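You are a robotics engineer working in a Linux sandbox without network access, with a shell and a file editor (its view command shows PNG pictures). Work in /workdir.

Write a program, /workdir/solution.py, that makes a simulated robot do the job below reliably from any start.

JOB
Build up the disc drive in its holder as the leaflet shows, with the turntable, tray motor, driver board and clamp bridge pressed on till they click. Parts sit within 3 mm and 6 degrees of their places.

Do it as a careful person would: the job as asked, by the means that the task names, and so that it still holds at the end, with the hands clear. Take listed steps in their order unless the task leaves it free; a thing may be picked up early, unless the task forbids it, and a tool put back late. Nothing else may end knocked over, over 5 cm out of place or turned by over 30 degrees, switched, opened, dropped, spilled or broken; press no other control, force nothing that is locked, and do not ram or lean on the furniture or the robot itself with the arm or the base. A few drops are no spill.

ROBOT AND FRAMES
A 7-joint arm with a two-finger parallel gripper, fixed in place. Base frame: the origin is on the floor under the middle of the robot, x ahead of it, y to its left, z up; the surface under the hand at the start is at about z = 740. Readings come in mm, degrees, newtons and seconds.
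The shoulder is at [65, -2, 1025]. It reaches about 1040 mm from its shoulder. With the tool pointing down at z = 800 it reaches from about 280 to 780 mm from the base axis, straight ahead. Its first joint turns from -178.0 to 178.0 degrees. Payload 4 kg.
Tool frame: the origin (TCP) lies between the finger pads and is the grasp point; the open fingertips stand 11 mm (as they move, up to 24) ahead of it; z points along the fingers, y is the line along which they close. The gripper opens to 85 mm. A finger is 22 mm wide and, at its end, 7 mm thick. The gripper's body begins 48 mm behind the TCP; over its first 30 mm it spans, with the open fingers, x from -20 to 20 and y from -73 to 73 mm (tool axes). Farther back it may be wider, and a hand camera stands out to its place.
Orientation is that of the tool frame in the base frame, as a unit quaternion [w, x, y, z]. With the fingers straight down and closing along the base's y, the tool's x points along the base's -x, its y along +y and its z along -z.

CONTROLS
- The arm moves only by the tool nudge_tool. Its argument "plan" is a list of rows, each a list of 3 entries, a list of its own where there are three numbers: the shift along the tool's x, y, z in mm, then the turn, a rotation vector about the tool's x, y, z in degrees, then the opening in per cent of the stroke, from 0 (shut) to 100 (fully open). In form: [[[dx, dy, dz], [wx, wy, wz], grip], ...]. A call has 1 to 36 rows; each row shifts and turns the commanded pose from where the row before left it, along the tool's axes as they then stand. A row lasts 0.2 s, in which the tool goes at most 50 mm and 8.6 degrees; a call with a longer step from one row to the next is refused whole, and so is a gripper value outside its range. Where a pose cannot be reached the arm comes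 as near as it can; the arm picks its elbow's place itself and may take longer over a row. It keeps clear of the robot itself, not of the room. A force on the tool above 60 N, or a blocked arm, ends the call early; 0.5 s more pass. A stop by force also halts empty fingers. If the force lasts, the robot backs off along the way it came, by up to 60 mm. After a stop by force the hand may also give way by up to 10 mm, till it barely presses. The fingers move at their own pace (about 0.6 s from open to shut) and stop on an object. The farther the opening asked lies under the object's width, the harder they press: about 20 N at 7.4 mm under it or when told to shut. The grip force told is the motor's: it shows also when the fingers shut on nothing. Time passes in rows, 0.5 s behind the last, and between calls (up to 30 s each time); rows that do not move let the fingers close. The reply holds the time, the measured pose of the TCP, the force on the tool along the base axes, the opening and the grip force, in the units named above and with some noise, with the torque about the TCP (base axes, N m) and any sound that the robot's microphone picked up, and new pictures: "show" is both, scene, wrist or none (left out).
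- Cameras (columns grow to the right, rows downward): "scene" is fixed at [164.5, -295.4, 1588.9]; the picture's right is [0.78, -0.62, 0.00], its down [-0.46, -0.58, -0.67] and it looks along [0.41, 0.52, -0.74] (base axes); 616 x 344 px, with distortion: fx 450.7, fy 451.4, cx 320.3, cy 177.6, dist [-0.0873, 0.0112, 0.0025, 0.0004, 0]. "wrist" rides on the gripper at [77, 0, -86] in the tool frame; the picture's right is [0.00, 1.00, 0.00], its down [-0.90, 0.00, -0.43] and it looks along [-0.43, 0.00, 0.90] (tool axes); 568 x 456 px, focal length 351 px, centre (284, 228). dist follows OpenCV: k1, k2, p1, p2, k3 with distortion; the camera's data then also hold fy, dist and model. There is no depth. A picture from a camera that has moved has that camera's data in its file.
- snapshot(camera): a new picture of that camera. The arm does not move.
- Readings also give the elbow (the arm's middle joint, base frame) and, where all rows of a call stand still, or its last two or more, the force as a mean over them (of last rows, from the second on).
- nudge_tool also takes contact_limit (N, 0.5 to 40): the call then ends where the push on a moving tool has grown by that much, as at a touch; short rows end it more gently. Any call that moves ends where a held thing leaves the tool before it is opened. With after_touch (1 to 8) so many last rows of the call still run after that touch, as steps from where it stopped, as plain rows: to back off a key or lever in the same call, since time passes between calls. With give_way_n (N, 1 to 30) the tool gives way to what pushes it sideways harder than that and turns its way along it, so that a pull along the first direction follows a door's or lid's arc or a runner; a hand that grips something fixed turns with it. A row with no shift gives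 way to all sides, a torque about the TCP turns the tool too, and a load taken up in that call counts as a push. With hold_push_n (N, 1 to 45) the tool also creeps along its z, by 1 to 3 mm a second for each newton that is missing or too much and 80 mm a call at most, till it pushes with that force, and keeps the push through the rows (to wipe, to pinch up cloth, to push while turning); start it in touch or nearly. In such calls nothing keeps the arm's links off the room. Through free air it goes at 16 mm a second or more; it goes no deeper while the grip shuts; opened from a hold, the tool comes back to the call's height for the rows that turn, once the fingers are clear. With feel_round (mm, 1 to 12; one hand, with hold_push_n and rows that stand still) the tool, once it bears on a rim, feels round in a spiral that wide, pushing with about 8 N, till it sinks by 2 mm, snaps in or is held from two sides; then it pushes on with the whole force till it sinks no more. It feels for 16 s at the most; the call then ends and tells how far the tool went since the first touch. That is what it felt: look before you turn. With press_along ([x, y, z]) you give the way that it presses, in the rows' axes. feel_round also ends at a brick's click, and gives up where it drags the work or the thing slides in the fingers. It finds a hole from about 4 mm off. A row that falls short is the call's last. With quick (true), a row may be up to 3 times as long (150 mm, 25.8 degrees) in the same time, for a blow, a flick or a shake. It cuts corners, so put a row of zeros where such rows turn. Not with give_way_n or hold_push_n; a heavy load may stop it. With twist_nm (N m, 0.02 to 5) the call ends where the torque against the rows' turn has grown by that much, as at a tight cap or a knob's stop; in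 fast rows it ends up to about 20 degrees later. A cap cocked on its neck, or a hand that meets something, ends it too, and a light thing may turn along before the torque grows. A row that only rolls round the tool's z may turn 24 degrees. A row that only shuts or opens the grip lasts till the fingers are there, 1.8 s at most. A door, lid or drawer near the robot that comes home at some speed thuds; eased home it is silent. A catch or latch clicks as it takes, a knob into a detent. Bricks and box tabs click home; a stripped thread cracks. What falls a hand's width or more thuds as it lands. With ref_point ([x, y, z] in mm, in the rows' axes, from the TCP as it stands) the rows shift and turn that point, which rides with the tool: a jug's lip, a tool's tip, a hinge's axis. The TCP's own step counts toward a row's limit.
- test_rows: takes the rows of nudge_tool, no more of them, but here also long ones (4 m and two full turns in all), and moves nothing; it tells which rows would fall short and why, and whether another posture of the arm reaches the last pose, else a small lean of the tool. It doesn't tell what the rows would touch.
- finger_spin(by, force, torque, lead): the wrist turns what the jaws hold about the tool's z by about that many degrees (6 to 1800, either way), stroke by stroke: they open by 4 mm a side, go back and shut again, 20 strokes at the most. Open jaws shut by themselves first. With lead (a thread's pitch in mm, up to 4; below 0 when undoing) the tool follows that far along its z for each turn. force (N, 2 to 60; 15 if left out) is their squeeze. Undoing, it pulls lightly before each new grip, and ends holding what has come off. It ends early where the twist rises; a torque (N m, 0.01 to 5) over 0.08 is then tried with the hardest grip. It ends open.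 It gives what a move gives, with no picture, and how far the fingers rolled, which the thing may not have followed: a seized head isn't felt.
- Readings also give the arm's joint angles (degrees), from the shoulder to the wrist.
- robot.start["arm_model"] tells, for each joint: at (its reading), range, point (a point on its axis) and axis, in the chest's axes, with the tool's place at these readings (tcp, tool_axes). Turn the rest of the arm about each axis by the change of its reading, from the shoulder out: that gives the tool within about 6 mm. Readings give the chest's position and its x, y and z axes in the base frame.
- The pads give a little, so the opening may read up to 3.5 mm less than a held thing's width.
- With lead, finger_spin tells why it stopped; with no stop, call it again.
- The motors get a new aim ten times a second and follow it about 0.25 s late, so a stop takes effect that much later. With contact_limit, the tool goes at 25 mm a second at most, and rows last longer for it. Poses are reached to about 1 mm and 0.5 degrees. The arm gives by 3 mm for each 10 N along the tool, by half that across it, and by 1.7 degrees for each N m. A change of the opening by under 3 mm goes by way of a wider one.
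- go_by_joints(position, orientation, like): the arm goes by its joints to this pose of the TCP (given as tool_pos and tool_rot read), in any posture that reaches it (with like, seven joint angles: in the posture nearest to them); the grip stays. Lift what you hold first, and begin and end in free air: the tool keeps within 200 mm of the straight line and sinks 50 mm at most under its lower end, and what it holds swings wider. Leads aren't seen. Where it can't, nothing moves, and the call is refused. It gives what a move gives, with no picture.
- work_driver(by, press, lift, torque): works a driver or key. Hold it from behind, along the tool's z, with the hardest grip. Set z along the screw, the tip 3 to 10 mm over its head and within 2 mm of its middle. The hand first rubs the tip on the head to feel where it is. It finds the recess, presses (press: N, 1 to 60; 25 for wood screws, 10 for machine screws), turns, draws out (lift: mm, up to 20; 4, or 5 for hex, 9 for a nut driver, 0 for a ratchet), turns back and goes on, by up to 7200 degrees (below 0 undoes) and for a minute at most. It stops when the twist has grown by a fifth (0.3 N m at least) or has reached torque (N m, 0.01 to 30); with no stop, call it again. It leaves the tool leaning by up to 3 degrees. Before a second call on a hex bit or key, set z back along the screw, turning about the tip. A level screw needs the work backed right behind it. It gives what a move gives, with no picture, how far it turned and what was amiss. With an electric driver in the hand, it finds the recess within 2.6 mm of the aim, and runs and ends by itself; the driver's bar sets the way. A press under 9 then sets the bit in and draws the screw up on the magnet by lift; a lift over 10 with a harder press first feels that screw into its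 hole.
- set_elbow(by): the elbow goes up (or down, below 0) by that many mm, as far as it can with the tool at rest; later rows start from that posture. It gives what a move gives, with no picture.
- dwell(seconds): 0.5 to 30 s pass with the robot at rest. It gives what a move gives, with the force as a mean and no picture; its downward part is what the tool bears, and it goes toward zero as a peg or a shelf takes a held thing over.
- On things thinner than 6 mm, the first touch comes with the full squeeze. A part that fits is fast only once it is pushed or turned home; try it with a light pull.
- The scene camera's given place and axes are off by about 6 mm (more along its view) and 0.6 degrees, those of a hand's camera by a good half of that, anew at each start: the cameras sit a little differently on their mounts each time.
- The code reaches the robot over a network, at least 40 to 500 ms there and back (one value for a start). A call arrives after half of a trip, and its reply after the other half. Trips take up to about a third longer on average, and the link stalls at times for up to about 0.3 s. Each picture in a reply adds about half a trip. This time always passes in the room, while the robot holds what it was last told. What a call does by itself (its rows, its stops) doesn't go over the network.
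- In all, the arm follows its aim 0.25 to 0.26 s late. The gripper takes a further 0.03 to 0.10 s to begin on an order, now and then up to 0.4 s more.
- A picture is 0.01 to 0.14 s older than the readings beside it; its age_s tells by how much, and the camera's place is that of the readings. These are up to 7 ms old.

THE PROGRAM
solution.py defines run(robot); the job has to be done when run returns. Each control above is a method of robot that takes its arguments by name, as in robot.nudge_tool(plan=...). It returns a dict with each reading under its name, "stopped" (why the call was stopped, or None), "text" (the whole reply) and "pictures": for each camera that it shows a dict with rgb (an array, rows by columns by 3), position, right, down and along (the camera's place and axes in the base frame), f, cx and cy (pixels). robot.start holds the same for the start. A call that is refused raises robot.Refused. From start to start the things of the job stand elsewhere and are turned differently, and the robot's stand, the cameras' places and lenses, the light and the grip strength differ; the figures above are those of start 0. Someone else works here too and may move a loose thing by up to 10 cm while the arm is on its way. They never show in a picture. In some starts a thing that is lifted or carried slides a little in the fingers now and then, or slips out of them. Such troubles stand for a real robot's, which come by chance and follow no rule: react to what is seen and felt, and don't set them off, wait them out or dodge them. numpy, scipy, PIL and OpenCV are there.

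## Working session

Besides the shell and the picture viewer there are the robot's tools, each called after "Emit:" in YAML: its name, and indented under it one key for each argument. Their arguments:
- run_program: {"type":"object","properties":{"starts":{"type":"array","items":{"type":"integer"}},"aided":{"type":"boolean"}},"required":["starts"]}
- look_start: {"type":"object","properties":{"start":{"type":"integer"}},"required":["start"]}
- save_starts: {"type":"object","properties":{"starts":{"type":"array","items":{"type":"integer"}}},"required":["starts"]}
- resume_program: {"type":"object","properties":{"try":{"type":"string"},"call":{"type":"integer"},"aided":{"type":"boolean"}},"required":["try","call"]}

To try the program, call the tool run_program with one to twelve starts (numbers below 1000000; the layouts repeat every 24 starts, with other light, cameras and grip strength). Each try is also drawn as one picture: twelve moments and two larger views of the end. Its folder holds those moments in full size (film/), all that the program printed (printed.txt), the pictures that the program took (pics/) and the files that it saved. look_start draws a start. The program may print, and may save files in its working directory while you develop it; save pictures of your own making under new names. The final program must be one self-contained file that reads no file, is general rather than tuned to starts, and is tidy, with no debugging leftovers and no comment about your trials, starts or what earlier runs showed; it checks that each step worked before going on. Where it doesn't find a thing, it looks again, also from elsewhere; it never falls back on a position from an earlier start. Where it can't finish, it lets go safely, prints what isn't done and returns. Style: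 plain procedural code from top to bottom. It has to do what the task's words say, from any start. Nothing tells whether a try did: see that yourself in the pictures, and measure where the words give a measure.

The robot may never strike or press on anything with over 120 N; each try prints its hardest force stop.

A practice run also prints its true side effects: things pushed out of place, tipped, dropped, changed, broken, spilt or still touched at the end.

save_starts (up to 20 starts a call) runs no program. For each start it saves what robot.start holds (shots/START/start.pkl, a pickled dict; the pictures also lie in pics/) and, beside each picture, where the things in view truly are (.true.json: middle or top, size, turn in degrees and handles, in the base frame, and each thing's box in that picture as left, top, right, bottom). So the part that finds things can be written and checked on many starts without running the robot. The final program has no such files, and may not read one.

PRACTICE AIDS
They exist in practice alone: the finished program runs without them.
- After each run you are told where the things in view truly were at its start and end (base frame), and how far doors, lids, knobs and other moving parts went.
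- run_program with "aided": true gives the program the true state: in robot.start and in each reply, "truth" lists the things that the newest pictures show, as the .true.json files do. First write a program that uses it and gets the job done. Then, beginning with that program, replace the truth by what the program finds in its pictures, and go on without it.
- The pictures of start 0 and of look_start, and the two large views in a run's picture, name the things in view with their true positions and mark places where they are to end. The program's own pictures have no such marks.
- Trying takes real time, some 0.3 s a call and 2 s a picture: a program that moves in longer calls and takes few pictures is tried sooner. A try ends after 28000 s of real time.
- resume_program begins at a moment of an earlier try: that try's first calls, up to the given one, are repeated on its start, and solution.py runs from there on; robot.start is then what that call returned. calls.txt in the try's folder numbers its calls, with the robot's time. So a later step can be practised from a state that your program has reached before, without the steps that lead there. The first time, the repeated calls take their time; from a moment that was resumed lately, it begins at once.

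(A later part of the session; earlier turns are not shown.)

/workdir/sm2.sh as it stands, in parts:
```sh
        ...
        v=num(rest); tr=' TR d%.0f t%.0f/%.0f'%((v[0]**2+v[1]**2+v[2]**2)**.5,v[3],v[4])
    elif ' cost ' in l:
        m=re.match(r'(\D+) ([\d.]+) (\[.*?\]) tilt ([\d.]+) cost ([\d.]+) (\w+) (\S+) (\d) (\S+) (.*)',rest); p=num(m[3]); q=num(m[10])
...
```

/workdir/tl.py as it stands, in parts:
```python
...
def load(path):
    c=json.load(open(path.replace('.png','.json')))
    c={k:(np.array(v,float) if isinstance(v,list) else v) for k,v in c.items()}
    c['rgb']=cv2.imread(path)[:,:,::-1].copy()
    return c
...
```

```bash
cd /workdir; cat src/5_motion.py src/6_grip.py
```

```text
# ---------------------------------------------------------------- moving the arm

SHOULDER = np.array([65.0, 0.0, 1025.0])
UPPER_ARM, FOREARM, HAND, REACH = 421.0, 314.0, 310.0, 723.0
ROW_SHIFT, ROW_TURN, ROWS_PER_CALL = 48.0, 8.3, 36
TRAVEL_HEIGHT, CARRY_CLEARANCE = 115.0, 62.0


class Mishap(Exception):
    """Something did not go as planned; the step can be tried again."""


class Trouble(Exception):
    """A step cannot be done."""


def tool_turn(psi, pitch=0.0, roll=0.0):
    """The tool pointing down with its camera side at heading psi; pitch lifts the camera side."""
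    return rot(z=psi) @ rot(y=-pitch) @ rot(x=roll) @ DOWNWARD


def split_turn(T):
    """A tool pose's heading, and its lean from straight down as a rotation vector."""
    lean = turn_onto(-UP, T[:3, 2])
    return heading(rot(*-lean) @ T[:3, 0]), lean


def wrist_of(T):
    return T[:3, 3] - HAND * T[:3, 2] - SHOULDER


def last_joint(T):
    """About the angle of the last joint at a tool pose."""
    return wrap(split_turn(T)[0] - heading(wrist_of(T)))


def reachable(T):
    """Whether the arm reaches a tool pose with its elbow up and room to spare in its joints."""
    wrist = wrist_of(T)
    far = norm(wrist)
    if not 275 < far < REACH + 1 or np.hypot(*wrist[:2]) < 130 or abs(last_joint(T)) > 150:
        return False
    ahead = (far ** 2 + UPPER_ARM ** 2 - FOREARM ** 2) / (2 * far)
    elbow = unit(wrist) * ahead + unit(UP - wrist * wrist[2] / far ** 2) * np.sqrt(UPPER_ARM ** 2 - ahead ** 2)
    return angle_between(wrist - elbow, T[:3, 2]) < 108


def note(reading):
    w, x, y, z = reading['tool_rot']
    state.reading = reading
    state.sounds += re.findall('snap|pop', ' '.join(re.findall('^heard.*', reading['text'], re.M)))
    state.tool = pose(reading['tool_pos'], Rotation.from_quat([x, y, z, w]).as_matrix())


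def poses_between(start, goal, shift):
    """Row by row from one pose to another, the way round that keeps the last joint within its range."""
    (psi, lean), (_, goal_lean) = split_turn(start), split_turn(goal)
    turn = last_joint(goal) - last_joint(start) + wrap(heading(wrist_of(goal)) - heading(wrist_of(start)))
    way = goal[:3, 3] - start[:3, 3]
    n = int(np.ceil(max(1, norm(way) / shift, 1.1 * np.hypot(turn, norm(goal_lean - lean)) / ROW_TURN)))
    return [pose(start[:3, 3] + t * way, rot(*lean + t * (goal_lean - lean)) @ tool_turn(psi + t * turn))
            for t in np.arange(1, n + 1) / n]


def move(*goals, gap=None, shift=ROW_SHIFT, rest=0, picture=False, **options):
    """Takes the tool through poses in straight lines. Gives False if a touch or the arm's reach ends it early."""
    state.gap = state.gap if gap is None else float(np.clip(gap, 0, STROKE))
    poses = [state.tool]
    for goal in goals:
        if goal is goals[-1] or not is_near(poses[-1], goal, 0.1, 0.1):
            poses += poses_between(poses[-1], goal, shift)
    poses += [poses[-1]] * rest
    steps = [inv(a) @ b for a, b in zip(poses, poses[1:])]
    rows = [[s[:3, 3].tolist(), rotvec(s[:3, :3]).tolist(), 100 * state.gap / STROKE] for s in steps]
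    for first in range(0, len(rows), ROWS_PER_CALL):
        if picture and first + ROWS_PER_CALL >= len(rows):
            options['show'] = 'wrist'
        note(state.robot.nudge_tool(plan=rows[first:first + ROWS_PER_CALL], **options))
        if state.reading['stopped'] or 'out of reach' in state.reading['text']:
            return False
    return True


def raise_elbow():
    """Turning the tool swings the elbow aside; this sets it upright again."""
    if abs(state.reading['joint angles'][2]) > 20:
        note(state.robot.set_elbow(by=200))


def at_travel_height(T, height=TRAVEL_HEIGHT):
    """The pose over T at which the hand clears all things, drawn in as far as the arm's reach needs."""
    T = shifted(T, UP * max(state.table_z + height - T[2, 3], 0))
    wrist = wrist_of(T)
    return shifted(T, -unit(wrist * [1, 1, 0]) * max(norm(wrist[:2]) - np.sqrt(REACH ** 2 - wrist[2] ** 2), 0))


def drawn_in(T, radius):
    """A pose brought to within a radius of the robot's axis."""
    return shifted(T, T[:3, 3] * [1, 1, 0] * min(radius / norm(T[:2, 3]) - 1, 0))


def grazes(T):
    """How many points of the open hand come close to the leaflet or a wall."""
    points = apply(T, hand_points(STROKE, STROKE))
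    return np.sum(points[:, 2] < on_grid(state.ground, state.ground.tall, points))


def route_to(goal, height):
    """The way across at the travelling height; it keeps nearer to the robot where something tall is in the way."""
    start, end = at_travel_height(state.tool, height), at_travel_height(goal, height)
    routes = [[start, drawn_in(start, radius), drawn_in(end, radius), end] for radius in (2000, 720, 640, 560)]
    return min(routes, key=lambda route: sum(grazes(T) for a, b in zip(route, route[1:])
                                             for T in poses_between(a, b, ROW_SHIFT)[:-1]))


def travel(goal, height=TRAVEL_HEIGHT, **options):
    """Up to the travelling height, across, and down to a pose."""
    for _ in range(3):
        arrived = move(*route_to(goal, height), goal, **options)
        if arrived or state.reading['stopped']:
            break
        raise_elbow()
    if not arrived:
        raise Mishap('a move ended early (%s)' % (state.reading['stopped'] or 'out of reach'))


def move_by_joints(goal):
    """Goes to a pose high over the table in the upright posture, whatever the posture before."""
    x, y, z, w = Rotation.from_matrix(goal[:3, :3]).as_quat()
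    try:
        note(state.robot.go_by_joints(position=goal[:3, 3].tolist(), orientation=[w, x, y, z],
                                      like=[heading(wrist_of(goal)), 10, 0, 100, 0, 50, last_joint(goal)]))
    except state.robot.Refused:
        travel(goal)


def settle(goal):
    """Corrects the pose until the reading is close to it."""
    for share in (0.9, 0.6, 0.5):
        if not is_near(state.tool, goal, 0.45, 0.5):
            error = inv(state.tool) @ goal
            move(state.tool @ pose(share * error[:3, 3], rot(*share * rotvec(error[:3, :3]))), rest=1)


def press(force, seconds, **options):
    """Presses straight down with a force."""
    move(rest=round(5 * seconds), hold_push_n=force, press_along=(-state.tool[2, :3]).tolist(), **options)


def take_view(holding=False):
    """The hand camera's picture from the last move. Its given place is set against the tool's reading."""
    picture = state.reading['pictures']['wrist']
    state.offsets.append(picture['position'] - apply(state.tool, CAMERA_IN_TOOL[:3, 3]))
    state.offset = np.mean(state.offsets, 0)
    return make_view(picture, state.reading['finger_gap'], holding)


def view_from(T):
    travel(T, gap=STROKE, rest=1, picture=True)
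    return take_view()


def camera_at(target, height, psi, pitch, aside=(0, 0)):
    """The tool pose that has the camera `height` over a point and looking at it, but moved aside."""
    camera = pose(R=tool_turn(psi, pitch) @ CAMERA_IN_TOOL[:3, :3])
    sight = camera[:3, :3] @ [0, -0.2, 1]
    camera[:3, 3] = target + sight * height / sight[2] + rot(z=psi)[:, :2] @ aside
    return camera @ inv(CAMERA_IN_TOOL)


def camera_over(target, height, aside=(0, 0)):
    """Likewise, from as straight above as the arm and the room allow; None if they do not."""
    poses = [camera_at(target, height, heading(target - SHOULDER), pitch, aside)
             for pitch in (25, 15, 33, 5, 41, -5, -15, 49)]
    return next((T for T in poses if reachable(T) and not grazes(T)), None)


# ---------------------------------------------------------------- choosing a grip

COLLISION_COST, MARGIN_COSTS = 50.0, {0: 12.0, 1: 2.0, 2: 0.6, 3: 0.25, 6: 0.1}
PITCHES = (0, *(a * p for p in (8, 16, 25, 35, 45, 55, 65, 75, 85, 95, 105, 125, 145, 164, 179) for a in (1, -1)))
ROLLS = (0, 5, -5, 9, -9, 13, -13, 17, -17)
RELEASE_SPARE, SPARE_COSTS = 2.5, {6: 0, 3: 0.8, 1.6: 5}


def widened(heights):
    """Layers of obstacles: what is known to stand fast, then the heights grown sideways by each of the margins."""
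    kernels = [cv2.getStructuringElement(cv2.MORPH_ELLIPSE, (2 * m + 1,) * 2) for m in MARGIN_COSTS]
    return np.stack([np.float32(state.ground.heights - 1.5)] + [cv2.dilate(np.float32(heights), k) for k in kernels], -1)


def crowding(obstacles, points):
    """The cost of having points near or inside the obstacles."""
    inside = np.clip((on_grid(state.ground, obstacles, points) - points[:, 2:]) / 2, 0, 1)
    return np.sqrt(inside.sum(0)) @ [COLLISION_COST, *MARGIN_COSTS.values()]


def unknown_heights(part, views):
    """The height map, with all that the views show round a part and that is neither table nor board."""
    ground, middle = state.ground, apply(part.T, part.kind.model.middle)
    first = np.maximum(np.round(middle[:2] - 140 - ground.low).astype(int), 0)
    window = np.s_[first[1]:first[1] + 280, first[0]:first[0] + 280]
    grid = Record(low=ground.xy[window][0, 0], cell=ground.cell, xy=ground.xy[window])
    floors = np.full(grid.xy.shape[:2], 'table')
    for fixture in state.boards:
        floors[from_above(fixture.kind.model, fixture.T, grid)[0] > 0] = fixture.kind.colour
    taken = np.zeros(floors.shape, bool)
    for floor, z in (('table', 3), ('grey', 11), ('black', 11)):
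        strange, seen = np.ones(floors.shape), np.zeros(floors.shape)
        for view in views:
            clear = onto_grid(view, np.float32(without(view.clear, view, part, 3)), grid, state.table_z + z) > 0.99
            match = onto_grid(view, colour_map(view, floor), grid, state.table_z + z)
            strange, seen = np.where(clear, np.minimum(strange, 1 - match), strange), seen + clear
        level = ground.most[window] < state.table_z + z
        taken |= (floors == floor) & level & (strange > 0.7) & (seen > 0)
    taken = cv2.morphologyEx(np.uint8(taken), cv2.MORPH_OPEN, np.ones((2, 2)))
    wide = cv2.morphologyEx(cv2.morphologyEx(taken, cv2.MORPH_CLOSE, np.ones((3, 3))), cv2.MORPH_OPEN, np.ones((45, 45)))
    heights = ground.heights.copy()
    heights[window] = np.maximum(heights[window] + 20.0 * taken, (state.table_z + 60.0) * wide)
    return heights


def both_ways(thing, T):
    """Poses that look the same as T, but for a turn about the thing's z."""
    if thing.turns is ROUND:
        level = unit(np.cross(UP, T[:3, 2])) if angle_between(T[:3, 2], UP) > 1 else T[:3, 1]
        T = T @ pose(R=rot(z=heading(level @ T[:3, :3]) - 90))
    return [T, T @ pose(2 * thing.model.middle, rot(y=180))][:2 if thing.reversible else 1]


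def toward_corner(pitch):
    """How far off their middle pitched pads grip: they use their lower corners."""
    return np.clip(-0.2 * wrap(2 * pitch), -6, 6)


def tool_on(hold, depth, pitch, roll, aside, angle):
    """The tool's pose in the frame of the thing that it grips."""
    R = tool_turn(angle, hold.pitch + pitch, hold.roll + roll)
    depth -= (PAD_WIDTH / 2 - abs(toward_corner(pitch))) * abs(np.sin(np.radians(2 * pitch))) / 2
    return pose(hold.at - R @ [toward_corner(pitch) + aside, 0, fingertip(hold.width) - depth], R)


def manners(thing, seat):
    """All ways to set the pads on a thing, the best first: cost, number of the hold, depth, pitch, roll, aside."""
    rolls = ROLLS[:1 if thing.turns is ROUND else None if seat is None else 5 if thing is DRIVER_BOARD else 3]
    found = []
    for number, hold in enumerate(thing.holds):
        for (rank, depth), pitch, roll, aside in product(enumerate(hold.depths), PITCHES, rolls, (0, 6, -6)):
            too_shallow = rank > 1 and abs(pitch) > 30 and not hold.pitch
            if not too_shallow and not (hold.roll and pitch) and abs(toward_corner(pitch) + aside) <= 6:
                cost = (0.01 if seat is None else 0.09) * abs(pitch) + 0.6 * abs(roll) + 0.4 * abs(aside)
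                found.append((cost + 2.5 * number + 0.5 * rank, number, depth, pitch, roll, aside))
    return sorted(found)


@lru_cache(None)
def meets_own_part(name, number, *manner):
    """Whether the pads would strike other places of the thing that they are to grip."""
    thing = next(s.kind for s in STEPS if s.kind.name == name)
    hold = thing.holds[number]
    G = tool_on(hold, *manner)
    points = apply(G, pad_points(hold.width + 12, hold.width + 5) + [0, 0, 0.3])
    points = np.vstack([points, apply(G, [(x, y, fingertip(hold.width)) for x in (-11, 0, 11)
                                          for y in (-hold.width / 2 - 3, hold.width / 2 + 3)])])
    return (cast(thing.model, points, -G[:3, 2]) < np.inf).any()


def stance_cost(T, obstacles, width, spare, limit):
    """The cost of having the tool here with `spare` between each pad and the thing; inf from the limit on."""
    lean = np.degrees(np.arccos(np.clip(-T[2, 2], -1, 1)))
    cost = 0.01 * lean + 6 * abs(T[2, 1]) + 0.002 * abs(wrap(heading(T[:3, 0]) - heading(T[:3, 3])))
    if lean < 60 and cost < limit and norm(wrist_of(T)) < REACH:
        cost += crowding(obstacles, apply(T, hand_points(width + 2 * spare, width)))
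        if cost < limit and all(map(reachable, (T, shifted(T, UP * 35), at_travel_height(T)))):
            return cost
    return np.inf


def ends_at_seat(thing, hold, tools, seat, obstacles, limit):
    """For each way to have the tool on a thing: the cost of seating it, and its pose there."""
    ends = sorted(((stance_cost(T @ G, obstacles, hold.width, RELEASE_SPARE, limit), angle, T)
                   for T in both_ways(thing, seat) for angle, G in tools.items()), key=lambda end: end[0])
    best = {}
    for angle, G in tools.items():
        cost, other, T = next(end for end in ends if (end[1] - angle) % 360 in thing.turns)
        best[angle] = cost, T @ tools[other] @ inv(G)
    return best


def tilt_of(thing, T):
    """How far a thing is tilted from the way it should rest."""
    tilt = angle_between(T[:3, 2], UP)
    return abs(90 - tilt) if thing is ROD else min(tilt, 180 - tilt) if thing.reversible else tilt


def tilt_cost(thing, tilt):
    """The cost of letting go of a tilted thing: small as long as it will fall onto its base."""
    points = thing.model.points
    base = points[points[:, 2] < 0.1, :2].max(0).min()
    steady = 20 if thing is ROD else heading((thing.model.middle[2], base))
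    return np.interp(tilt, (0, steady - 15, steady, 180), (0, 2, 8, 24))


def end_aside(thing, width, G, obstacles):
    """The cost of setting a gripped thing down on the free spot, as level as can be, and its pose there."""
    best, hand = (np.inf, None), hand_points(width + 2 * RELEASE_SPARE, width)
    for pitch, turn in product(PITCHES[:13], (0, 80, -80)):
        tool = pose(R=tool_turn(heading(state.free_spot - SHOULDER) + turn, pitch))
        T = tool @ inv(G)
        cost = tilt_cost(thing, tilt_of(thing, T)) + 0.01 * abs(pitch) + 0.005 * abs(turn)
        if cost < best[0]:
            bottom = apply(T, thing.model.points)[:, 2].min()
            drop = max(bottom + 0.5 - apply(tool, hand)[:, 2].min(), 0)
            T = shifted(T, state.free_spot - [*apply(T, thing.model.middle)[:2], bottom - drop])
            cost += 0.5 * drop + crowding(obstacles, apply(T @ G, hand))
            if cost < best[0] and reachable(T @ G) and reachable(at_travel_height(T @ G)):
                best = cost, T
    return best


def plan_grip(thing, place, obstacles, seat=None, limit=np.inf):
    """The cheapest way to grip a thing and bring it to a seat, or else to the free spot; None from the limit on."""
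    best, fixed, starts = None, widened(state.ground.heights), both_ways(thing, place)
    for own, number, *manner in manners(thing, seat):
        if own >= limit:
            break
        hold = thing.holds[number]
        tools = {angle: tool_on(hold, *manner, angle) for angle in hold.angles
                 if not meets_own_part(thing.name, number, *manner, 0 if thing.turns is ROUND else angle)}
        if not any((T @ G)[2, 2] < -0.5 and norm(wrist_of(T @ G)) < REACH for T in starts for G in tools.values()):
            continue
        if seat is not None:
            ends = ends_at_seat(thing, hold, tools, seat, fixed, limit - own)
        elif thing.turns is ROUND:
            cost, T = end_aside(thing, hold.width, tools[0], fixed)
            ends = {angle: (cost, T if T is None else T @ pose(R=rot(z=-angle))) for angle in tools}
        else:
            ends = {angle: end_aside(thing, hold.width, G, fixed) for angle, G in tools.items()}
        for (angle, G), T, (spare, extra) in product(tools.items(), starts, SPARE_COSTS.items()):
            failures = sum(is_near(T @ G, failed, 8, 25) for failed in state.failed_grips)
            cost = own + extra + ends[angle][0] + 4 * failures
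            if cost < limit:
                cost += (1 + failures) * stance_cost(T @ G, obstacles, hold.width, spare, limit - cost)
            if cost < limit:
                limit = cost
                best = Record(cost=cost, kind=thing, width=hold.width, spare=spare, roll=manner[2], start=T @ G, flat=hold.pitch != 0,
                              in_hand=inv(G), at=apply(inv(G), hold.at), end=ends[angle][1], to_seat=seat is not None)
    return best


def choose_grip(thing, part, seat):
    """A part goes straight to its seat if it can be gripped well for that; else it is first set down level."""
    obstacles = widened(unknown_heights(part, part.views))
    direct = plan_grip(thing, part.T, obstacles, seat)
    if direct and thing is DRIVER_BOARD:
        return direct
    awkward = thing.step < 2 and thing is not ROD and tilt_of(thing, part.T) > 9
    direct_cost = direct.cost + 8 * awkward if direct else np.inf
    if direct_cost < 7:
        return direct
    level = levelled(thing, pose(state.free_spot, rot(z=heading(state.free_spot - SHOULDER)) @ thing.lying))
    later = plan_grip(thing, level, widened(state.ground.heights), seat)
    return plan_grip(thing, part.T, obstacles, limit=direct_cost - 3 - (later.cost if later else 0)) or direct
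```

```bash
cd /workdir; grep -n ' cost ' runs/024_start5/say.txt | grep -v 'tilt' | head -3; sed -i "s/elif ' cost ' in l:/elif ' cost ' in l and ' tilt ' in l:/; s/(\\\\D+) (\[\\\\d.\]+) /(\\\\D+) (-?[\\\\d.]+) /" sm2.sh; ./sm2.sh 024_start11 024_start5 2>&1 | cut -c1-210
```

```text
== runs/024_start11
Traceback (most recent call last):
  File "<stdin>", line 9, in <module>
TypeError: 'NoneType' object is not subscriptable
== runs/024_start5
Traceback (most recent call last):
  File "<stdin>", line 9, in <module>
TypeError: 'NoneType' object is not subscriptable
```

```bash
cd /workdir; grep -E '^(94[0-9]|95[0-9]|96[0-3]):' runs/024_start7/say.txt | cut -c1-220; sed -n '938,960p' runs/024_start7/calls.txt | cut -c1-200
```

```text
941:2719/1216 down False [-0.19 -0.66  1.58]
942:2720/1216 shut 33.70 [0.5, 0.1, 1.0]
942:2720/1216 in hand 33.70 0.62 [-0.19 -0.08 -0.  ]
944:2727/1216 in hand 33.70 0.45 [-0.1  -0.22  0.04]
945:2729/1216 aside [ 0.97 -0.25  0.36]
951:2743/1226 truth [ 0.05 -0.53  0.85] tilt 51 seen 51.10
951:2743/1228 double gear 0.60 [373.05 372.47 751.85] tilt 51.10 cost 0.94 False 34 6 0 (134.81 [-18.52 -18.39   0.  ]) (52.66 [ 19.88 -15.17   0.  ])
952:2758/1228    >> out of reach, approached as far as the arm can: row 11 (row 11: joint 6, 7 at its end (1 i
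954:2760/1228    >> out of reach, approached as far as the arm can: row 2 (row 2: joint 6, 7 at its end (1 is 
956:2762/1228    >> out of reach, approached as far as the arm can: row 2 (row 2: joint 6, 7 at its end (1 is 
957:2763/1228 MISHAP a move ended early (out of reach)
959:2766/1228    >> out of reach, approached as far as the arm can: row 3 (row 3: joint 6, 7 at its end (1 is 
963:2773/1236 truth [ 0.04 -0.46  0.84] tilt 51 seen 51.07
963:2773/1238 double gear 0.56 [373.04 372.54 751.84] tilt 51.07 cost 0.94 False 34 6 0 (134.93 [-18.46 -18.41   0.  ]) (52.66 [ 19.88 -15.17   0.  ])
938 2715.2 s nudge_tool
939 2716.1 s nudge_tool
940 2717.1 s nudge_tool
941 2718.6 s nudge_tool
942 2720.2 s nudge_tool
943 2721.9 s nudge_tool
944 2726.9 s nudge_tool
945 2729.3 s nudge_tool
946 2730.9 s nudge_tool
947 2732.4 s nudge_tool
948 2733.8 s set_elbow
949 2738.4 s nudge_tool
950 2740.8 s nudge_tool
951 2743.2 s nudge_tool
952 2758.1 s nudge_tool
953 2759.0 s set_elbow
954 2760.0 s nudge_tool
955 2760.9 s set_elbow
956 2761.9 s nudge_tool
957 2762.8 s set_elbow
958 2764.4 s nudge_tool
959 2765.5 s nudge_tool
960 2766.4 s set_elbow
```

```bash
cd /workdir; python - <<'P'
import re
s=open('sm2.sh').read()
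s=s.replace("(\\D+) ([\\d.]+) (\\[.*?\\]) tilt ([\\d.]+) cost ([\\d.]+)","(\\D+) ([\\d.]+) (\\[.*?\\]) tilt (\\S+) cost (\\S+)")
s=s.replace("tilt ([\\d.]+) cost ([\\d.]+) (\\w+) (\\S+) (\\d) (\\S+)","tilt ([\\d.]+) cost (\\S+) (\\w+) (\\S+) (\\S+) (\\S+)").replace("(\\w+) (\\S+) (\\d) (\\S+)","(\\w+) (\\S+) (\\S+) (\\S+)")
open('sm2.sh','w').write(s)
P
./sm2.sh 024_start11 024_start5 2>&1 | cut -c1-210
python - <<'P'
import pickle
L,_=pickle.load(open('/workdir/runs/024_start7/log.pkl','rb'))
for e in L:
    if 935<=e['call']<=965: print(e['call'],e['tag'],[round(x) for x in e['joint angles']], [round(x) for x in e['tool_pos']])
P
```

```text
== runs/024_start11
51 damper s.82 (664,235,753) t0 TR d1 t0/0 c2 seat l8>8 p17 p0 ok?0.77
73 damper s.70 (534,99,749) t34 TR d0 t39/34 c1 ASIDE l26>8
107 damper s.39 (623,189,753) t0 TR d2 t90/0 c2 seat l8>8 p20 p19 p20 p13 ok?0.25 P P P ok?0.26 !143 blue damper is not seen in its seat
151 damper s.67 (698,163,762) t90 TR d1 t90/90 c16 ASIDE l0>0
163 damper s.67 (391,200,747) t90 TR d1 t90/90 c3 ASIDE l15>55 dn-1
317 rod s.86 (600,-153,742) t0 TR d0 t67/90 c0 seat l0>0 dn-1 dropped IN change 0.63 [654.78 147.07 749.93]
339 rod s.63 (655,147,750) t0 TR d1 t23/90 c344 ASIDE l16>16 !340 guide rod is no longer where it was seen change 0.63 [654.76 146.77 749.93]
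348 rod s.63 (655,147,750) t0 TR d1 t23/90 c334 ASIDE l16>16 dn8 !355 fingers met something on way down change 0.63 [655. 146.94 749.93]
366 rod s.63 (655,147,750) t0 TR d1 t23/90 c340 ASIDE l35>35 dn8 !373 fingers met something on way down change 0.70 [655.8 147.19 749.93]
381 rod s.70 (656,147,750) t0 TR d2 t23/90 c391 ASIDE l16>16 dn5 !388 fingers met something on way down change 0.64 [655.07 147.49 749.93]
396 rod s.64 (655,147,750) t0 TR d1 t23/90 c366 ASIDE l35>35 dn8 !403 fingers met something on way down change 0.64 [654.96 147.35 749.93]
412 rod s.64 (655,147,750) t0 TR d1 t23/90 c414 ASIDE l35>35 dn12 !419 fingers met something on way down change 0.68 [655.08 147.34 749.93]
428 rod s.68 (655,147,750) t0 TR d1 t23/90 c415 ASIDE l35>35 dn12 !435 fingers met something on way down change 0.68 [655.46 147.35 749.93]
444 rod s.68 (655,147,750) t0 TR d2 t23/90 c436 seat l35>35 dn12 !451 fingers met something on way down change 0.65 [655.47 147.3 749.93]
459 rod s.65 (655,147,750) t0 TR d3 t23/90 c432 ASIDE l35>35 dn12 !464 fingers met something on way down change 0.65 [655.08 147.39 749.93]
473 rod s.65 (655,147,750) t0 TR d2 t23/90 c464 ASIDE l16>16 dn8 !479 fingers met something on way down change 0.68 [654.59 147.36 749.94]
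487 rod s.68 (655,147,750) t0 TR d2 t23/90 c468 ASIDE l16>16 dn11 !494 fingers met something on way down !496 TROUBLE guide rod could not be put in !498 TROUBLE guide rod could not be put in
attempts 26 498:1339/426 TROUBLE the guide rod could not be pu
== runs/024_start5
88 damper s.69 (647,187,762) t24 TR d0 t25/24 c0 ASIDE l16>8
160 damper s.85 (610,52,753) t0 TR d1 t0/0 c2 seat l0>0 !161 ange damper is no longer where it was seen
188 damper s.55 (643,199,755) t88 TR d1 t90/88 c116 ASIDE l2>0 dn9 !195 fingers met something on way down
200 damper s.53 (643,198,755) t89 TR d1 t90/89 c173 ASIDE l10>0 dn10 !204 fingers met something on way down
209 damper s.57 (643,198,755) t89 TR d1 t90/89 c200 ASIDE l10>0 dn8 !216 fingers met something on way down
221 damper s.50 (643,199,756) t89 TR d1 t90/89 c168 ASIDE l14>45 !230 orange damper is not between fingers
271 damper s.42 (586,198,761) t90 TR d1 t90/90 c17 ASIDE l20>0 !278 orange damper is not between fingers
284 damper s.55 (582,201,756) t86 TR d1 t90/86 c20 ASIDE l4>0
299 damper s.61 (358,253,747) t89 TR d0 t90/89 c3 ASIDE l14>55
312 damper s.75 (360,251,745) t0 TR d0 t180/0 c2 seat l0>0 p-1 ok?0.67
334 deck s.68 (523,431,764) t12 TR d1 t13/12 c2 seat l12>0 dropped IN
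352 deck s.72 (590,292,789) t33 TR d0 t33/33 c4 seat l33>0 ok?0.78
375 rod s.65 (584,-117,742) t0 TR d1 t0/90 c19 ASIDE l0>0 dn-1
391 rod s.88 (359,253,742) t0 TR d0 t0/90 c0 seat l0>0 dn-1 dropped IN change 0.53 [487.03 259.67 760.15]
443 rod s.51 (339,98,742) t0 TR d0 t0/90 c1 seat l0>0 dn-0 dropped IN change 0.55 [508.54 169.61 747.15]
464 rod s.55 (509,170,747) t2 TR d1 t0/88 c24 ASIDE l3>0 !465 guide rod is no longer where it was seen change 0.53 [508.52 169.58 747.4 ]
473 rod s.53 (509,170,747) t3 TR d1 t0/87 c9 ASIDE l13>16 dn0
512 sled s.46 (371,-59,747) t0 TR d1 t0/0 c1 seat l0>0 dropped IN change 0.18 [537.73 170.75 756.68]
577 sled s.35 (611,321,753) t180 TR d181 t154/180 c207 ASIDE l36>55 !584 laser sled is not between fingers change 0.17 [538.31 171.99 755.96]
632 sled s.30 (605,321,753) t180 TR d178 t154/180 c221 ASIDE l21>45 !639 laser sled is not between fingers change 0.19 [537.9 170.8 756.68]
695 sled s.32 (605,321,753) t180 TR d178 t154/180 c230 ASIDE l36>45 dn3 !702 fingers met something on way down change 0.17 [537.48 171.48 752.56]
744 sled s.34 (607,321,753) t180 TR d179 t154/180 c247 ASIDE l18>55 !745 laser sled is no longer where it was seen change 0.18 [539.14 171.1 755.96]
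795 sled s.33 (606,321,753) t180 TR d179 t154/180 c237 ASIDE l18>55 dn10 !802 fingers met something on way down change 0.18 [538.66 170.91 755.96]
844 sled s.30 (607,321,753) t180 TR d179 t154/180 c246 ASIDE l35>45 dn4 !851 fingers met something on way down change 0.15 [497.54 164.47 757.86]
896 sled s.33 (606,321,753) t180 TR d178 t154/180 c245 ASIDE l18>35 dn9 !900 fingers met something on way down change 0.17 [540.88 172.73 757.45]
949 sled s.34 (605,321,753) t180 TR d178 t154/180 c261 ASIDE l17>55 !953 laser sled is not between fingers change 0.16 [534.12 165.36 751.85]
1010 sled s.32 (607,321,753) t180 TR d179 t154/180 c255 ASIDE l35>35 dn4 !1017 fingers met something on way down change 0.16 [500.51 165.74 758.89]
1062 sled s.33 (605,321,754) t178 TR d178 t154/178 c197 ASIDE l39>55 !1063 laser sled is no longer where it was seen change 0.15 [534.27 165.33 751.98]
1116 sled s.34 (612,321,753) t180 TR d181 t154/180 c220 ASIDE l21>55 !1123 laser sled is not between fingers !1127 TROUBLE laser sled could not be put in
1135 turntable s.77 (785,8,746) t0 TR d1 t0/0 c1 seat l8>8 dropped OUT change
1182 turntable s.53 (727,85,747) t160 TR d0 t161/160 c11 ASIDE l55>35
1251 motor s.45 (499,159,754) t28 TR d1 t29/28 c9 ASIDE l28>35
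1330 gear s.44 (492,241,763) t26 TR d3 t36/26 c0 ASIDE l26>0 !1335 double gear is not between fingers
1371 gear s.66 (505,244,766) t81 TR d1 t81/81 c6 ASIDE l27>55
1417 board s.74 (621,98,750) t79 TR d1 t78/79 c22 seat l34>45 dn-1 p8 p0 ok?0.75
1496 bridge s.37 (589,318,763) t16 TR d1 t17/16 c271 ASIDE l21>0 !1503 clamp bridge is not between fingers
1539 bridge s.39 (588,317,763) t15 TR d1 t17/15 c381 ASIDE l20>0 dn21 !1546 fingers met something on way down
1581 bridge s.38 (588,318,764) t18 TR d2 t17/18 c374 ASIDE l28>35 dn16 !1588 fingers met something on way down
1594 bridge s.39 (589,318,763) t17 TR d2 t17/17 c359 ASIDE l29>16 dn12 !1601 fingers met something on way down
1638 bridge s.36 (588,318,764) t18 TR d2 t17/18 c388 seat l51>35 dn17 !1645 fingers met something on way down
1676 bridge s.37 (588,318,764) t18 TR d3 t17/18 c365 seat l42>25 dn17 !1683 fingers met something on way down
1712 bridge s.34 (588,318,763) t16 TR d2 t17/16 c419 ASIDE l16>8 dn13 !1717 fingers met something on way down
1752 bridge s.35 (588,318,763) t18 TR d2 t17/18 c469 ASIDE l11>0 dn23 !1759 fingers met something on way down
1789 bridge s.32 (588,319,764) t15 TR d3 t17/15 c437 seat l40>25 dn19 !1796 fingers met something on way down
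1824 bridge s.36 (588,318,765) t18 TR d4 t17/18 c466 seat l15>5 dn10 !1831 fingers met something on way down
1864 bridge s.52 (584,336,766) t20 TR d1 t20/20 c1 seat l20>0 p10 p3 ok?0.37 P P P ok?0.78
1912 clamper s.60 (603,158,757) t169 TR d0 t168/169 c16 ASIDE l45>55
1926 clamper s.53 (361,263,753) t89 TR d0 t90/89 c2 ASIDE l34>55
attempts 68 1958:6791/3918 seated 0.71 0.57 [-0.28 -0.58 -0.33
935 view [27, 16, 17, 138, -38, 14, 51] [382, 95, 847]
936 view [44, 23, 23, 127, -31, 19, 31] [420, 181, 846]
937 found [62, 17, 28, 138, -26, 13, 16] [330, 200, 848]
938 before [40, 60, 25, 74, -16, 85, 17] [435, 186, 788]
942 hand [40, 61, 24, 74, -16, 84, 16] [435, 188, 767]
944 hand [5, 64, -26, 90, -33, 56, 136] [370, 372, 782]
949 view [10, 30, -38, 137, -64, -14, 78] [344, 275, 830]
950 view [36, 30, -22, 127, -83, -10, 86] [342, 365, 830]
951 found [26, 39, -51, 111, -136, -46, 132] [276, 367, 848]
961 view [-5, 74, -101, 126, -95, -84, 110] [341, 278, 847]
962 view [5, 76, -95, 128, -80, -82, 97] [328, 355, 835]
963 found [15, 72, -97, 112, -104, -88, 105] [267, 358, 856]
```

```bash
cd /workdir; cat src/7_look.py; cat src/4_find.py | sed -n 1,200p
```

```text
# ---------------------------------------------------------------- looking round

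FRAME_VIEWS = ((0, 25, 230), (0, 0, 200), (-90, 0, 200), (-90, 30, 200), (90, 30, 200), (90, 0, 200))
CLOSE_VIEWS = ((-25, -55), (45, 0), (-25, 55))
LEVELS, CLOSE_LEVELS = (0, 8, 18), (0, 8, 19, 31, 46)
BLEND_IN = (ROD, SLED, TURNTABLE)
SURE, LIKELY, POSSIBLE = 0.38, 0.25, 0.1


def survey_poses(shift):
    """Poses from which the hand camera sees the whole table, row by row."""
    points = [(x - shift, y - shift, state.table_z) for row, x in enumerate((400, 530, 660, 780))
              for y in (-180, -25, 130, 285, 440)[::(-1) ** row]]
    return [T for T in (camera_over(np.array(point), 320) for point in points) if T is not None]


def survey(shift):
    views = []
    for T in survey_poses(shift):
        raise_elbow()
        views.append(view_from(T))
    return views


def measure_frame(views):
    """Finds the frame, looks at it from all sides, and fits both it and the camera's mount."""
    frame = find_fixture(FRAME, views, TABLE_LOW, TABLE_HIGH)
    if frame.score < 0.05:
        return None
    middle = frame.T[:3, 3]
    poses = [camera_at(middle, height, heading(middle - SHOULDER) + psi, pitch) for psi, pitch, height in FRAME_VIEWS]
    close = [view_from(T) for T in poses if reachable(T)]
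    raise_elbow()
    views = close + [view for view in views if is_clear(view, project(view, apply(frame.T, FRAME.model.points))).mean() > 0.5]
    slack = (20, 20, 20, 0.02, 0.02, 20)
    T = fit(FRAME.model, frame.T, views, (24, 16, 10, 4, 3), slack, calibrate=True)
    frame.T = fit(FRAME.model, right_way_round(FRAME, T, close), views, (10, 4, 3, 3, 2, 2), slack, calibrate=True)
    if abs(frame.T[2, 3] - state.table_z - 8) < 1.5:
        frame.T[2, 3], slack = state.table_z + 8, (20, 20, 0.001, 0.001, 0.001, 20)
    frame.T = fit(FRAME.model, frame.T, views, (2, 2, 1.5, 1.5), slack, calibrate=True)
    support = np.mean([edge_support(FRAME.model, frame.T, view)[0] for view in close])
    return frame if support > 0.55 else None


def find_walls():
    """The cells of the height map that lie beyond the table, as far as it was seen: there may be a wall."""
    grid = make_grid(TABLE_LOW - 100, TABLE_HIGH + 150, 4.0)
    bare = np.uint8(colour_on_grid(state.survey, 'table', grid, state.table_z) > 0.5)
    bare = cv2.morphologyEx(bare, cv2.MORPH_OPEN, np.ones((4, 4)))
    corners = np.vstack([grid.xy[bare > 0], [(0, -500), (0, 500)]]) - state.ground.low
    room = cv2.fillConvexPoly(np.zeros(state.ground.heights.shape, np.uint8), cv2.convexHull(np.int32(corners)), 1)
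    return cv2.dilate(room, np.ones((41, 41))) == 0


def find_free_spot():
    """A point of the bare table within easy reach, with as much room round it as there is."""
    grid = make_grid(TABLE_LOW, TABLE_HIGH, 4.0)
    bare = np.uint8(colour_on_grid(state.survey, 'table', grid, state.table_z) > 0.5)
    room = grid.cell * cv2.distanceTransform(np.pad(bare, 1), cv2.DIST_L2, 5)[1:-1, 1:-1]
    off_best_reach = np.maximum(abs(norm(grid.xy - SHOULDER[:2], axis=2) - 430) - 50, 0)
    merit = np.minimum(room, 90) - 0.5 * off_best_reach - 0.02 * abs(grid.xy[..., 1] - state.frame.T[1, 3])
    return np.r_[grid.xy[np.unravel_index(merit.argmax(), merit.shape)], state.table_z]


def forget(thing):
    """Blanks a thing out of the survey."""
    for view in state.survey:
        blank_out(view, thing)


def map_ground():
    """Makes the height map from the survey: walls, leaflet, boards, and the frame with what is built in."""
    ground = state.ground = bare_ground()
    state.leaflet = find_leaflet(state.survey, TABLE_LOW, TABLE_HIGH + 70)
    ground.heights = ground.heights + 1000 * find_walls()
    for leaflet in state.leaflet:
        add_to_ground(leaflet)
        forget(leaflet)
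    ground.tall = cv2.dilate(ground.heights, np.ones((21, 21)))
    state.boards = []
    for thing in (GREY_BOARD, DARK_BOARD):
        board = find_fixture(thing, state.survey, TABLE_LOW, TABLE_HIGH, [state.frame] + state.boards)
        if board.score > 0.15:
            state.boards.append(board)
    for thing in [state.frame] + state.boards + state.placed:
        add_to_ground(thing)
    state.covers = [state.frame] + [board for board in state.boards if board.kind is GREY_BOARD] + state.placed
    state.free_spot = find_free_spot()


def map_table():
    """Finds the frame and all that stands round it."""
    state.ground = bare_ground()
    move_by_joints(survey_poses(0)[0])
    for shift in (0, 40):
        state.mount, state.hand_margin = np.eye(4), 12
        state.survey = survey(shift)
        state.table_shade = table_shade(state.survey)
        state.frame = measure_frame(state.survey)
        if state.frame:
            state.table_z, state.hand_margin = state.frame.T[2, 3] - 8, 4
            return map_ground()
    raise Trouble('the drive frame was not found')


def seat_of(step):
    return state.frame.T @ step.seat


def loose_parts(thing, views, low, high, levels, count):
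    """Possible parts of one kind, the best first; not those built in. If in doubt, also ones that have fallen over."""
    taken = [middle_of(part) for part in state.placed]
    found = find_parts(thing, views, low, high, levels, count * 2 if thing is ROD else count, taken)
    if state.mishaps or not found or found[0].score < SURE:
        for other in FALLEN:
            found += find_parts(other, views, low, high, levels, count, taken) if other.name == thing.name else []
    return sorted(found, key=lambda part: -part.score)


def views_round(point, height):
    """Three views of a point from close by."""
    poses = [camera_over(point, height, aside) for aside in CLOSE_VIEWS]
    return [view_from(T) for T in poses if T is not None]


def refined(part, views):
    """A part that has been found, fitted as well as the views allow."""
    part = part if part.score > CONVINCING else polish(part, views)
    part.T, part.views = not_sunk(part.kind, part.T), views
    return part


def look_closely(thing, point):
    """Looks for a part at and round a point from close by; gives the likeliest with its views, or None."""
    for _ in range(3):
        views = views_round(point, 230 if thing.step >= 2 else 200)
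        for view, other in product(views, state.leaflet + [part for part in state.placed if part.kind is thing]):
            blank_out(view, other)
        found = loose_parts(thing, views, point[:2] - 130, point[:2] + 130, CLOSE_LEVELS, 3) if views else []
        part = max(found, key=lambda part: part.score + 0.1 * (norm(middle_of(part) - point) < 20), default=None)
        if part is None or part.score < POSSIBLE:
            return None
        if norm((middle_of(part) - point)[:2]) < 40:
            return refined(part, views)
        point = middle_of(part)
    return None


def view_frame():
    middle = state.frame.T[:3, 3]
    return views_round(middle + 20 * unit(middle * [1, 1, 0]), 250)


def look_in_frame(thing):
    """Looks for a part that has fallen into the frame, by what has changed there since the step began."""
    views, middle = view_frame(), state.frame.T[:2, 3]
    for view, before in zip(views, state.frame_views):
        view.maps, view.shows_change = dict.fromkeys(COLOURS, change_map(view, before, 10 if thing is ROD else 50)), True
    found = loose_parts(thing, views, middle - 120, middle + 120, CLOSE_LEVELS, 3)
    part = refined(found[0], views) if found and found[0].score > POSSIBLE else None
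    for view in views:
        view.maps = {}
    return part


def locate(thing, hint):
    """Finds a loose part: at the hint if there is one, else by the survey; surveys anew if it is not there."""
    seen = [look_closely(thing, hint)] if hint is not None else []
    if state.mishaps and state.frame_views and not (seen[-1] and seen[-1].score > SURE):
        seen.append(look_in_frame(thing))
    for shift in (None, 40, -20)[hint is not None:]:
        if seen and seen[-1] and seen[-1].score > SURE:
            break
        if shift is not None:
            state.survey = survey(shift)
            map_ground()
        for guess in loose_parts(thing, state.survey, TABLE_LOW, TABLE_HIGH, LEVELS, 4)[:3]:
            if guess.score > POSSIBLE and not (seen and seen[-1] and seen[-1].score > SURE):
                seen.append(look_closely(thing, middle_of(guess)))
        if shift is not None and any(part and part.score > LIKELY for part in seen):
            break
    part = max(filter(None, seen), key=lambda part: part.score, default=None)
    if part is None or part.score < LIKELY:
        raise Trouble('no %s was found' % thing.name)
    forget(part)
    return part


# ---------------------------------------------------------------- finding things

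# Ranges of warmth, greenness and lightness: logarithms, measured against the table's colour.
COLOURS = {'table': ((-0.07, 0.08), (-0.03, 0.03), (-0.9, 0.35)),
           'black': ((0.24, 0.40), (-0.08, -0.01), (-4.0, -0.25)),
           'grey': ((0.31, 0.35), (-0.04, -0.01), (-0.3, 0.45)),
           'metal': ((0.24, 0.33), (-0.07, -0.035), (-0.2, 1.2)),
           'white': ((0.38, 0.44), (-0.06, -0.01), (0.1, 1.2)),
           'olive': ((0.46, 0.58), (-0.02, 0.05), (-0.8, 1.2)),
           'orange': ((1.0, 1.3), (-0.2, 0.08), (-1.5, 0.7)),
           'yellow': ((0.8, 1.3), (0.1, 0.35), (-1.2, 0.8)),
           'green': ((0.2, 0.5), (0.15, 1.2), (-1.9, 0.2)),
           'blue': ((-0.9, -0.3), (-0.12, 0.1), (-1.6, 0.6)),
           'glint': ((0.08, 0.38), (-0.07, 0.0), (-0.8, 1.2))}
COLOUR_SLACK = (0.03, 0.02, 0.15)
TABLE_LOW, TABLE_HIGH = np.array([270.0, -360.0]), np.array([980.0, 660.0])
CONVINCING = 0.65
PAST_ROD_ENDS = np.array([np.arange(-14, -3), np.arange(64, 75)])[..., None] * UP
TILT_RINGS = ((0, 1), (25, 6), (50, 8), (90, 12), (135, 8), (180, 1))


def shades(rgb):
    red, green, blue = np.moveaxis(np.log(rgb + 2), -1, 0)
    return np.stack([red - blue, green - (red + blue) / 2, (red + green + blue) / 3], -1)


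def toned_down(values):
    """Shades with very strong warm or cool colours brought back to a common strength."""
    excess = values[..., :1] - np.clip(values[..., :1], -0.9, 1.3)
    return np.float32(values - excess * (1, 0, 0) - abs(excess) * (0, 0.37, -0.33))


def table_shade(views):
    """The table's colour: the commonest one among the cooler half of all pixels."""
    values = np.vstack([shades(view.image[view.clear > 0][::20]) for view in views])
    values = values[values[:, 0] < np.median(values[:, 0])]
    counts, bounds = np.histogram(values[:, 0], np.arange(-1, 1, 0.02))
    return np.median(values[abs(values[:, 0] - bounds[counts.argmax()] - 0.01) < 0.04], 0)


def colour_map(view, colour):
    """How well each pixel has this colour, from 0 to 1.

    A glint must also stand out from what is round it; glare may hide any of the light colours.
    """
    if view.shades is None:
        view.shades = toned_down(shades(view.image) - state.table_shade)
        table = (abs(view.shades[..., 0]) < 0.06) & (view.shades[..., 2] > -0.8)
        if table.mean() > 0.03:
            view.shades[..., 2] -= np.median(view.shades[table, 2])
    if colour not in view.maps:
        low, high = np.float32(COLOURS[colour]).T
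        excess = (view.shades - np.clip(view.shades, low, high)) / np.float32(COLOUR_SLACK)
        match = np.exp(-np.square(excess).sum(2))
        if colour == 'glint':
            round_about = shades(cv2.medianBlur(view.image.astype(np.uint8), 19).astype(np.float32))
            warmer, _, lighter = np.moveaxis(shades(view.image) - round_about, -1, 0)
            grain = cv2.GaussianBlur(abs(lighter - cv2.GaussianBlur(lighter, (0, 0), 1.5)), (0, 0), 1.2)
            match *= np.clip(4 * abs(warmer) + 4 * np.maximum(lighter, 0) + 12 * grain - 0.2, 0, 1)
        elif colour in ('metal', 'olive', 'white'):
            match[view.image.max(2) > 243] = 0.6
        view.maps[colour] = (match * view.clear).astype(np.float32)
    return view.maps[colour]


def change_map(view, before, size):
    """How much each pixel differs from an earlier view from nearly the same place, from 0 to 1.

    What is much wider than `size` pixels is taken for a shadow.
    """
    uv = np.stack(np.meshgrid(*map(np.arange, view.clear.shape[::-1])), -1)
    uv = project(before, on_level(view, uv, state.table_z + 20))
    new, old = (shades(cv2.GaussianBlur(image, (0, 0), 0.8) + 8) for image in (view.image, sample(before.image, uv)))
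    new -= cv2.medianBlur(np.uint8(np.clip(128 + 200 * (new - old), 0, 255)), 2 * size + 1) / 200 - 0.64
    excess = (new - np.clip(new, cv2.erode(old, None), cv2.dilate(old, None))) / (0.06, 0.04, 0.08)
    return np.float32((1 - np.exp(-np.square(excess).sum(2))) * view.clear * is_clear(before, uv))


def make_grid(low, high, cell):
    xy = np.stack(np.meshgrid(np.arange(low[0], high[0], cell), np.arange(low[1], high[1], cell)), -1)
    return Record(low=xy[0, 0], cell=cell, xy=xy)


def onto_grid(view, image, grid, z):
    """What a picture shows on a level grid at height z."""
    M = inv(camera_pose(view))[:3] @ [[grid.cell, 0, grid.low[0]], [0, grid.cell, grid.low[1]], [0, 0, z], [0, 0, 1]]
    K = np.array([[view.focal, 0, view.centre[0]], [0, view.focal, view.centre[1]], [0, 0, 1]])
    return cv2.warpPerspective(image, K @ M, grid.xy.shape[1::-1], flags=cv2.INTER_LINEAR | cv2.WARP_INVERSE_MAP)


def colour_on_grid(views, colour, grid, z):
    """The mean of the views' colour maps on a level grid."""
    seen = sum(onto_grid(view, np.float32(view.clear), grid, z) for view in views)
    return sum(onto_grid(view, colour_map(view, colour), grid, z) for view in views) / (seen + 0.2)


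def from_above(model, T, grid):
    """The height of a model over each cell of a grid (-inf where it is not), and the shape on top there."""
    heights, shapes = np.full(grid.xy.shape[:2], -np.inf), np.full(grid.xy.shape[:2], -1)
    corners = apply(T, model.corners)[:, :2]
    near = ((grid.xy >= corners.min(0)) & (grid.xy <= corners.max(0))).all(2)
    depth = cast(model, apply(inv(T), np.c_[grid.xy[near], np.full(near.sum(), 2000)]), -T[2, :3])
    heights[near], shapes[near] = 2000 - depth.min(1), depth.argmin(1)
    return heights, np.where(heights > -np.inf, shapes, -1)


def on_grid(grid, values, points):
    """The values of the cells under points."""
    i, j = (((points[..., k] - grid.low[k]) / grid.cell + 0.5).astype(int) for k in (0, 1))
    return values.reshape(-1, *values.shape[2:]).take(j * values.shape[1] + i, 0, mode='clip')


def bare_ground():
    """A height map of the empty table. `tall` is to hold what the travelling hand must keep away from."""
    ground = make_grid(TABLE_LOW - 100, TABLE_HIGH + 150, 1.0)
    ground.heights = ground.least = ground.tall = np.full(ground.xy.shape[:2], state.table_z)
    return ground


def add_to_ground(thing):
    """Enters a thing that stays where it is into the height map."""
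    ground = state.ground
    ground.heights = np.maximum(ground.heights, from_above(thing.kind.model, thing.T, ground)[0])
    ground.least, ground.most = cv2.erode(ground.heights, np.ones((4, 4))), cv2.dilate(ground.heights, np.ones((4, 4)))


def resting(thing, T, shifts=np.zeros((1, 3))):
    """How plausible it is, from 0 to 1, that a loose thing lies so: not in the ground, nor far over it."""
    model = thing.model
    points = apply(T, np.vstack([model.points[::1 + len(model.points) // 60], model.flanks[::3, :3]]))
    points[len(points) - len(model.flanks[::3]):, 2] -= model.flanks[::3, 3] * np.hypot(*T[:2, 2])
    points = points + shifts[:, None]
    sunk = (on_grid(state.ground, state.ground.least, points) - points[..., 2]).max(1)
    afloat = (points[..., 2] - on_grid(state.ground, state.ground.most, points)).min(1)
    sunk, afloat = np.maximum([sunk, afloat], 1) - 1
    return np.exp(-(sunk / 2.5) ** 2) * (0.6 + 0.4 * np.exp(-(afloat / 2) ** 2))


def templates(thing, cell):
    """Weights for the colours of a resting thing seen from above; and the heights of its mark and its middle."""
    model = thing.model
    T = pose(-thing.lying @ model.middle, thing.lying)
    corners = apply(T, model.corners)
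    border = int(np.ceil(max(4, corners[:, :2].min() / -12) / cell))
    half = cell * (np.ceil(norm(corners[:, :2], axis=1).max() / cell) + border + 7 * (thing is ROD))
    grid = make_grid((-half, -half), (half + cell / 2,) * 2, cell)
    heights, shapes = from_above(model, T, grid)
    colours = np.array(model.colours + [None])[shapes]
    weights = {c: (colours == c) / np.sqrt((colours == c).sum()) for c in set(colours.flat) - {None}}
    weights[thing.colour] *= 2
    total = sum(w.sum() for w in weights.values())
    ring = (cv2.dilate(np.uint8(shapes >= 0), np.ones((2 * border + 1,) * 2)) > 0) & (shapes < 0)
    ring = ring / ring.sum()
    if thing is ROD:
        past_ends = (abs(grid.xy[..., 0]) < 2) & (abs(grid.xy[..., 1]) > 33)
        ring += 0.7 * past_ends / past_ends.sum()
    weights[thing.colour] -= weights[thing.colour].sum() * ring
    mark = np.median(heights[colours == thing.colour])
    return {c: np.float32(w / total) for c, w in weights.items()}, mark - corners[:, 2].min(), -corners[:, 2].min()


def candidates(thing, views, low, high, levels, count):
    """The likeliest places of a thing by its colours, as poses of its middle."""
    grid = make_grid(low, high, 1.4 if thing is ROD else max(thing.step, 2.0))
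    weights, mark, middle = templates(thing, grid.cell)
    size = len(weights[thing.colour])
    turn = 360 if len(thing.turns) == 1 else 180 if len(thing.turns) == 2 or thing is ROD else 1
    best, where = np.zeros(grid.xy.shape[:2], np.float32), np.zeros(grid.xy.shape[:2] + (2,))
    floor = on_grid(state.ground, state.ground.least, grid.xy)
    for level in levels:
        maps = {c: colour_on_grid(views, c, grid, state.table_z + level + mark) for c in weights}
        for yaw in np.arange(0, turn, 6 if thing is ROD else 10):
            M = cv2.getRotationMatrix2D((size // 2, size // 2), -yaw, 1)
            score = sum(cv2.filter2D(maps[c], -1, cv2.warpAffine(w, M, (size, size)), borderType=cv2.BORDER_CONSTANT)
                        for c, w in weights.items())
            score *= floor < state.table_z + level + 4
            where[score > best] = level, yaw
            best = np.maximum(best, score)
    best[on_grid(state.ground, state.ground.tall, grid.xy) > state.table_z + 25] = 0
    found = []
    while len(found) < count and best.max() > 0.04:
        at = np.unravel_index(best.argmax(), best.shape)
        found.append(pose((*grid.xy[at], state.table_z + where[at][0] + middle), rot(z=where[at][1])))
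        best[norm(grid.xy - grid.xy[at], axis=2) < np.clip(0.3 * size * grid.cell, 12, 20 if thing.holds else 60)] = 0
    return found


def attitudes(thing, T):
    """Ways a part may lie, as turns (base axes) from the level pose T."""
    if thing is ROD:
        return [rot(z=yaw) @ rot(*tilt * np.cross(UP, T[:3, 2])) for yaw in (-3, 0, 3) for tilt in (0, -11, 11)]
    rings = TILT_RINGS[:4] if thing.reversible else TILT_RINGS if thing.turns is ROUND else ((0, 1), (13, 6))
    tilts = [rot(*rot(z=360 * k / n) @ [tilt, 0, 0]) for tilt, n in rings for k in range(n)]
    return [R @ rot(z=yaw) for R in tilts for yaw in ((0, 180) if len(thing.turns) == 1 else (0,))]


def showing(views, point, count=4):
    """The nearest views that show a point."""
    views = [view for view in views if is_clear(view, project(view, point))]
    return sorted(views, key=lambda view: norm(view.given[:3, 3] - point))[:count]
```

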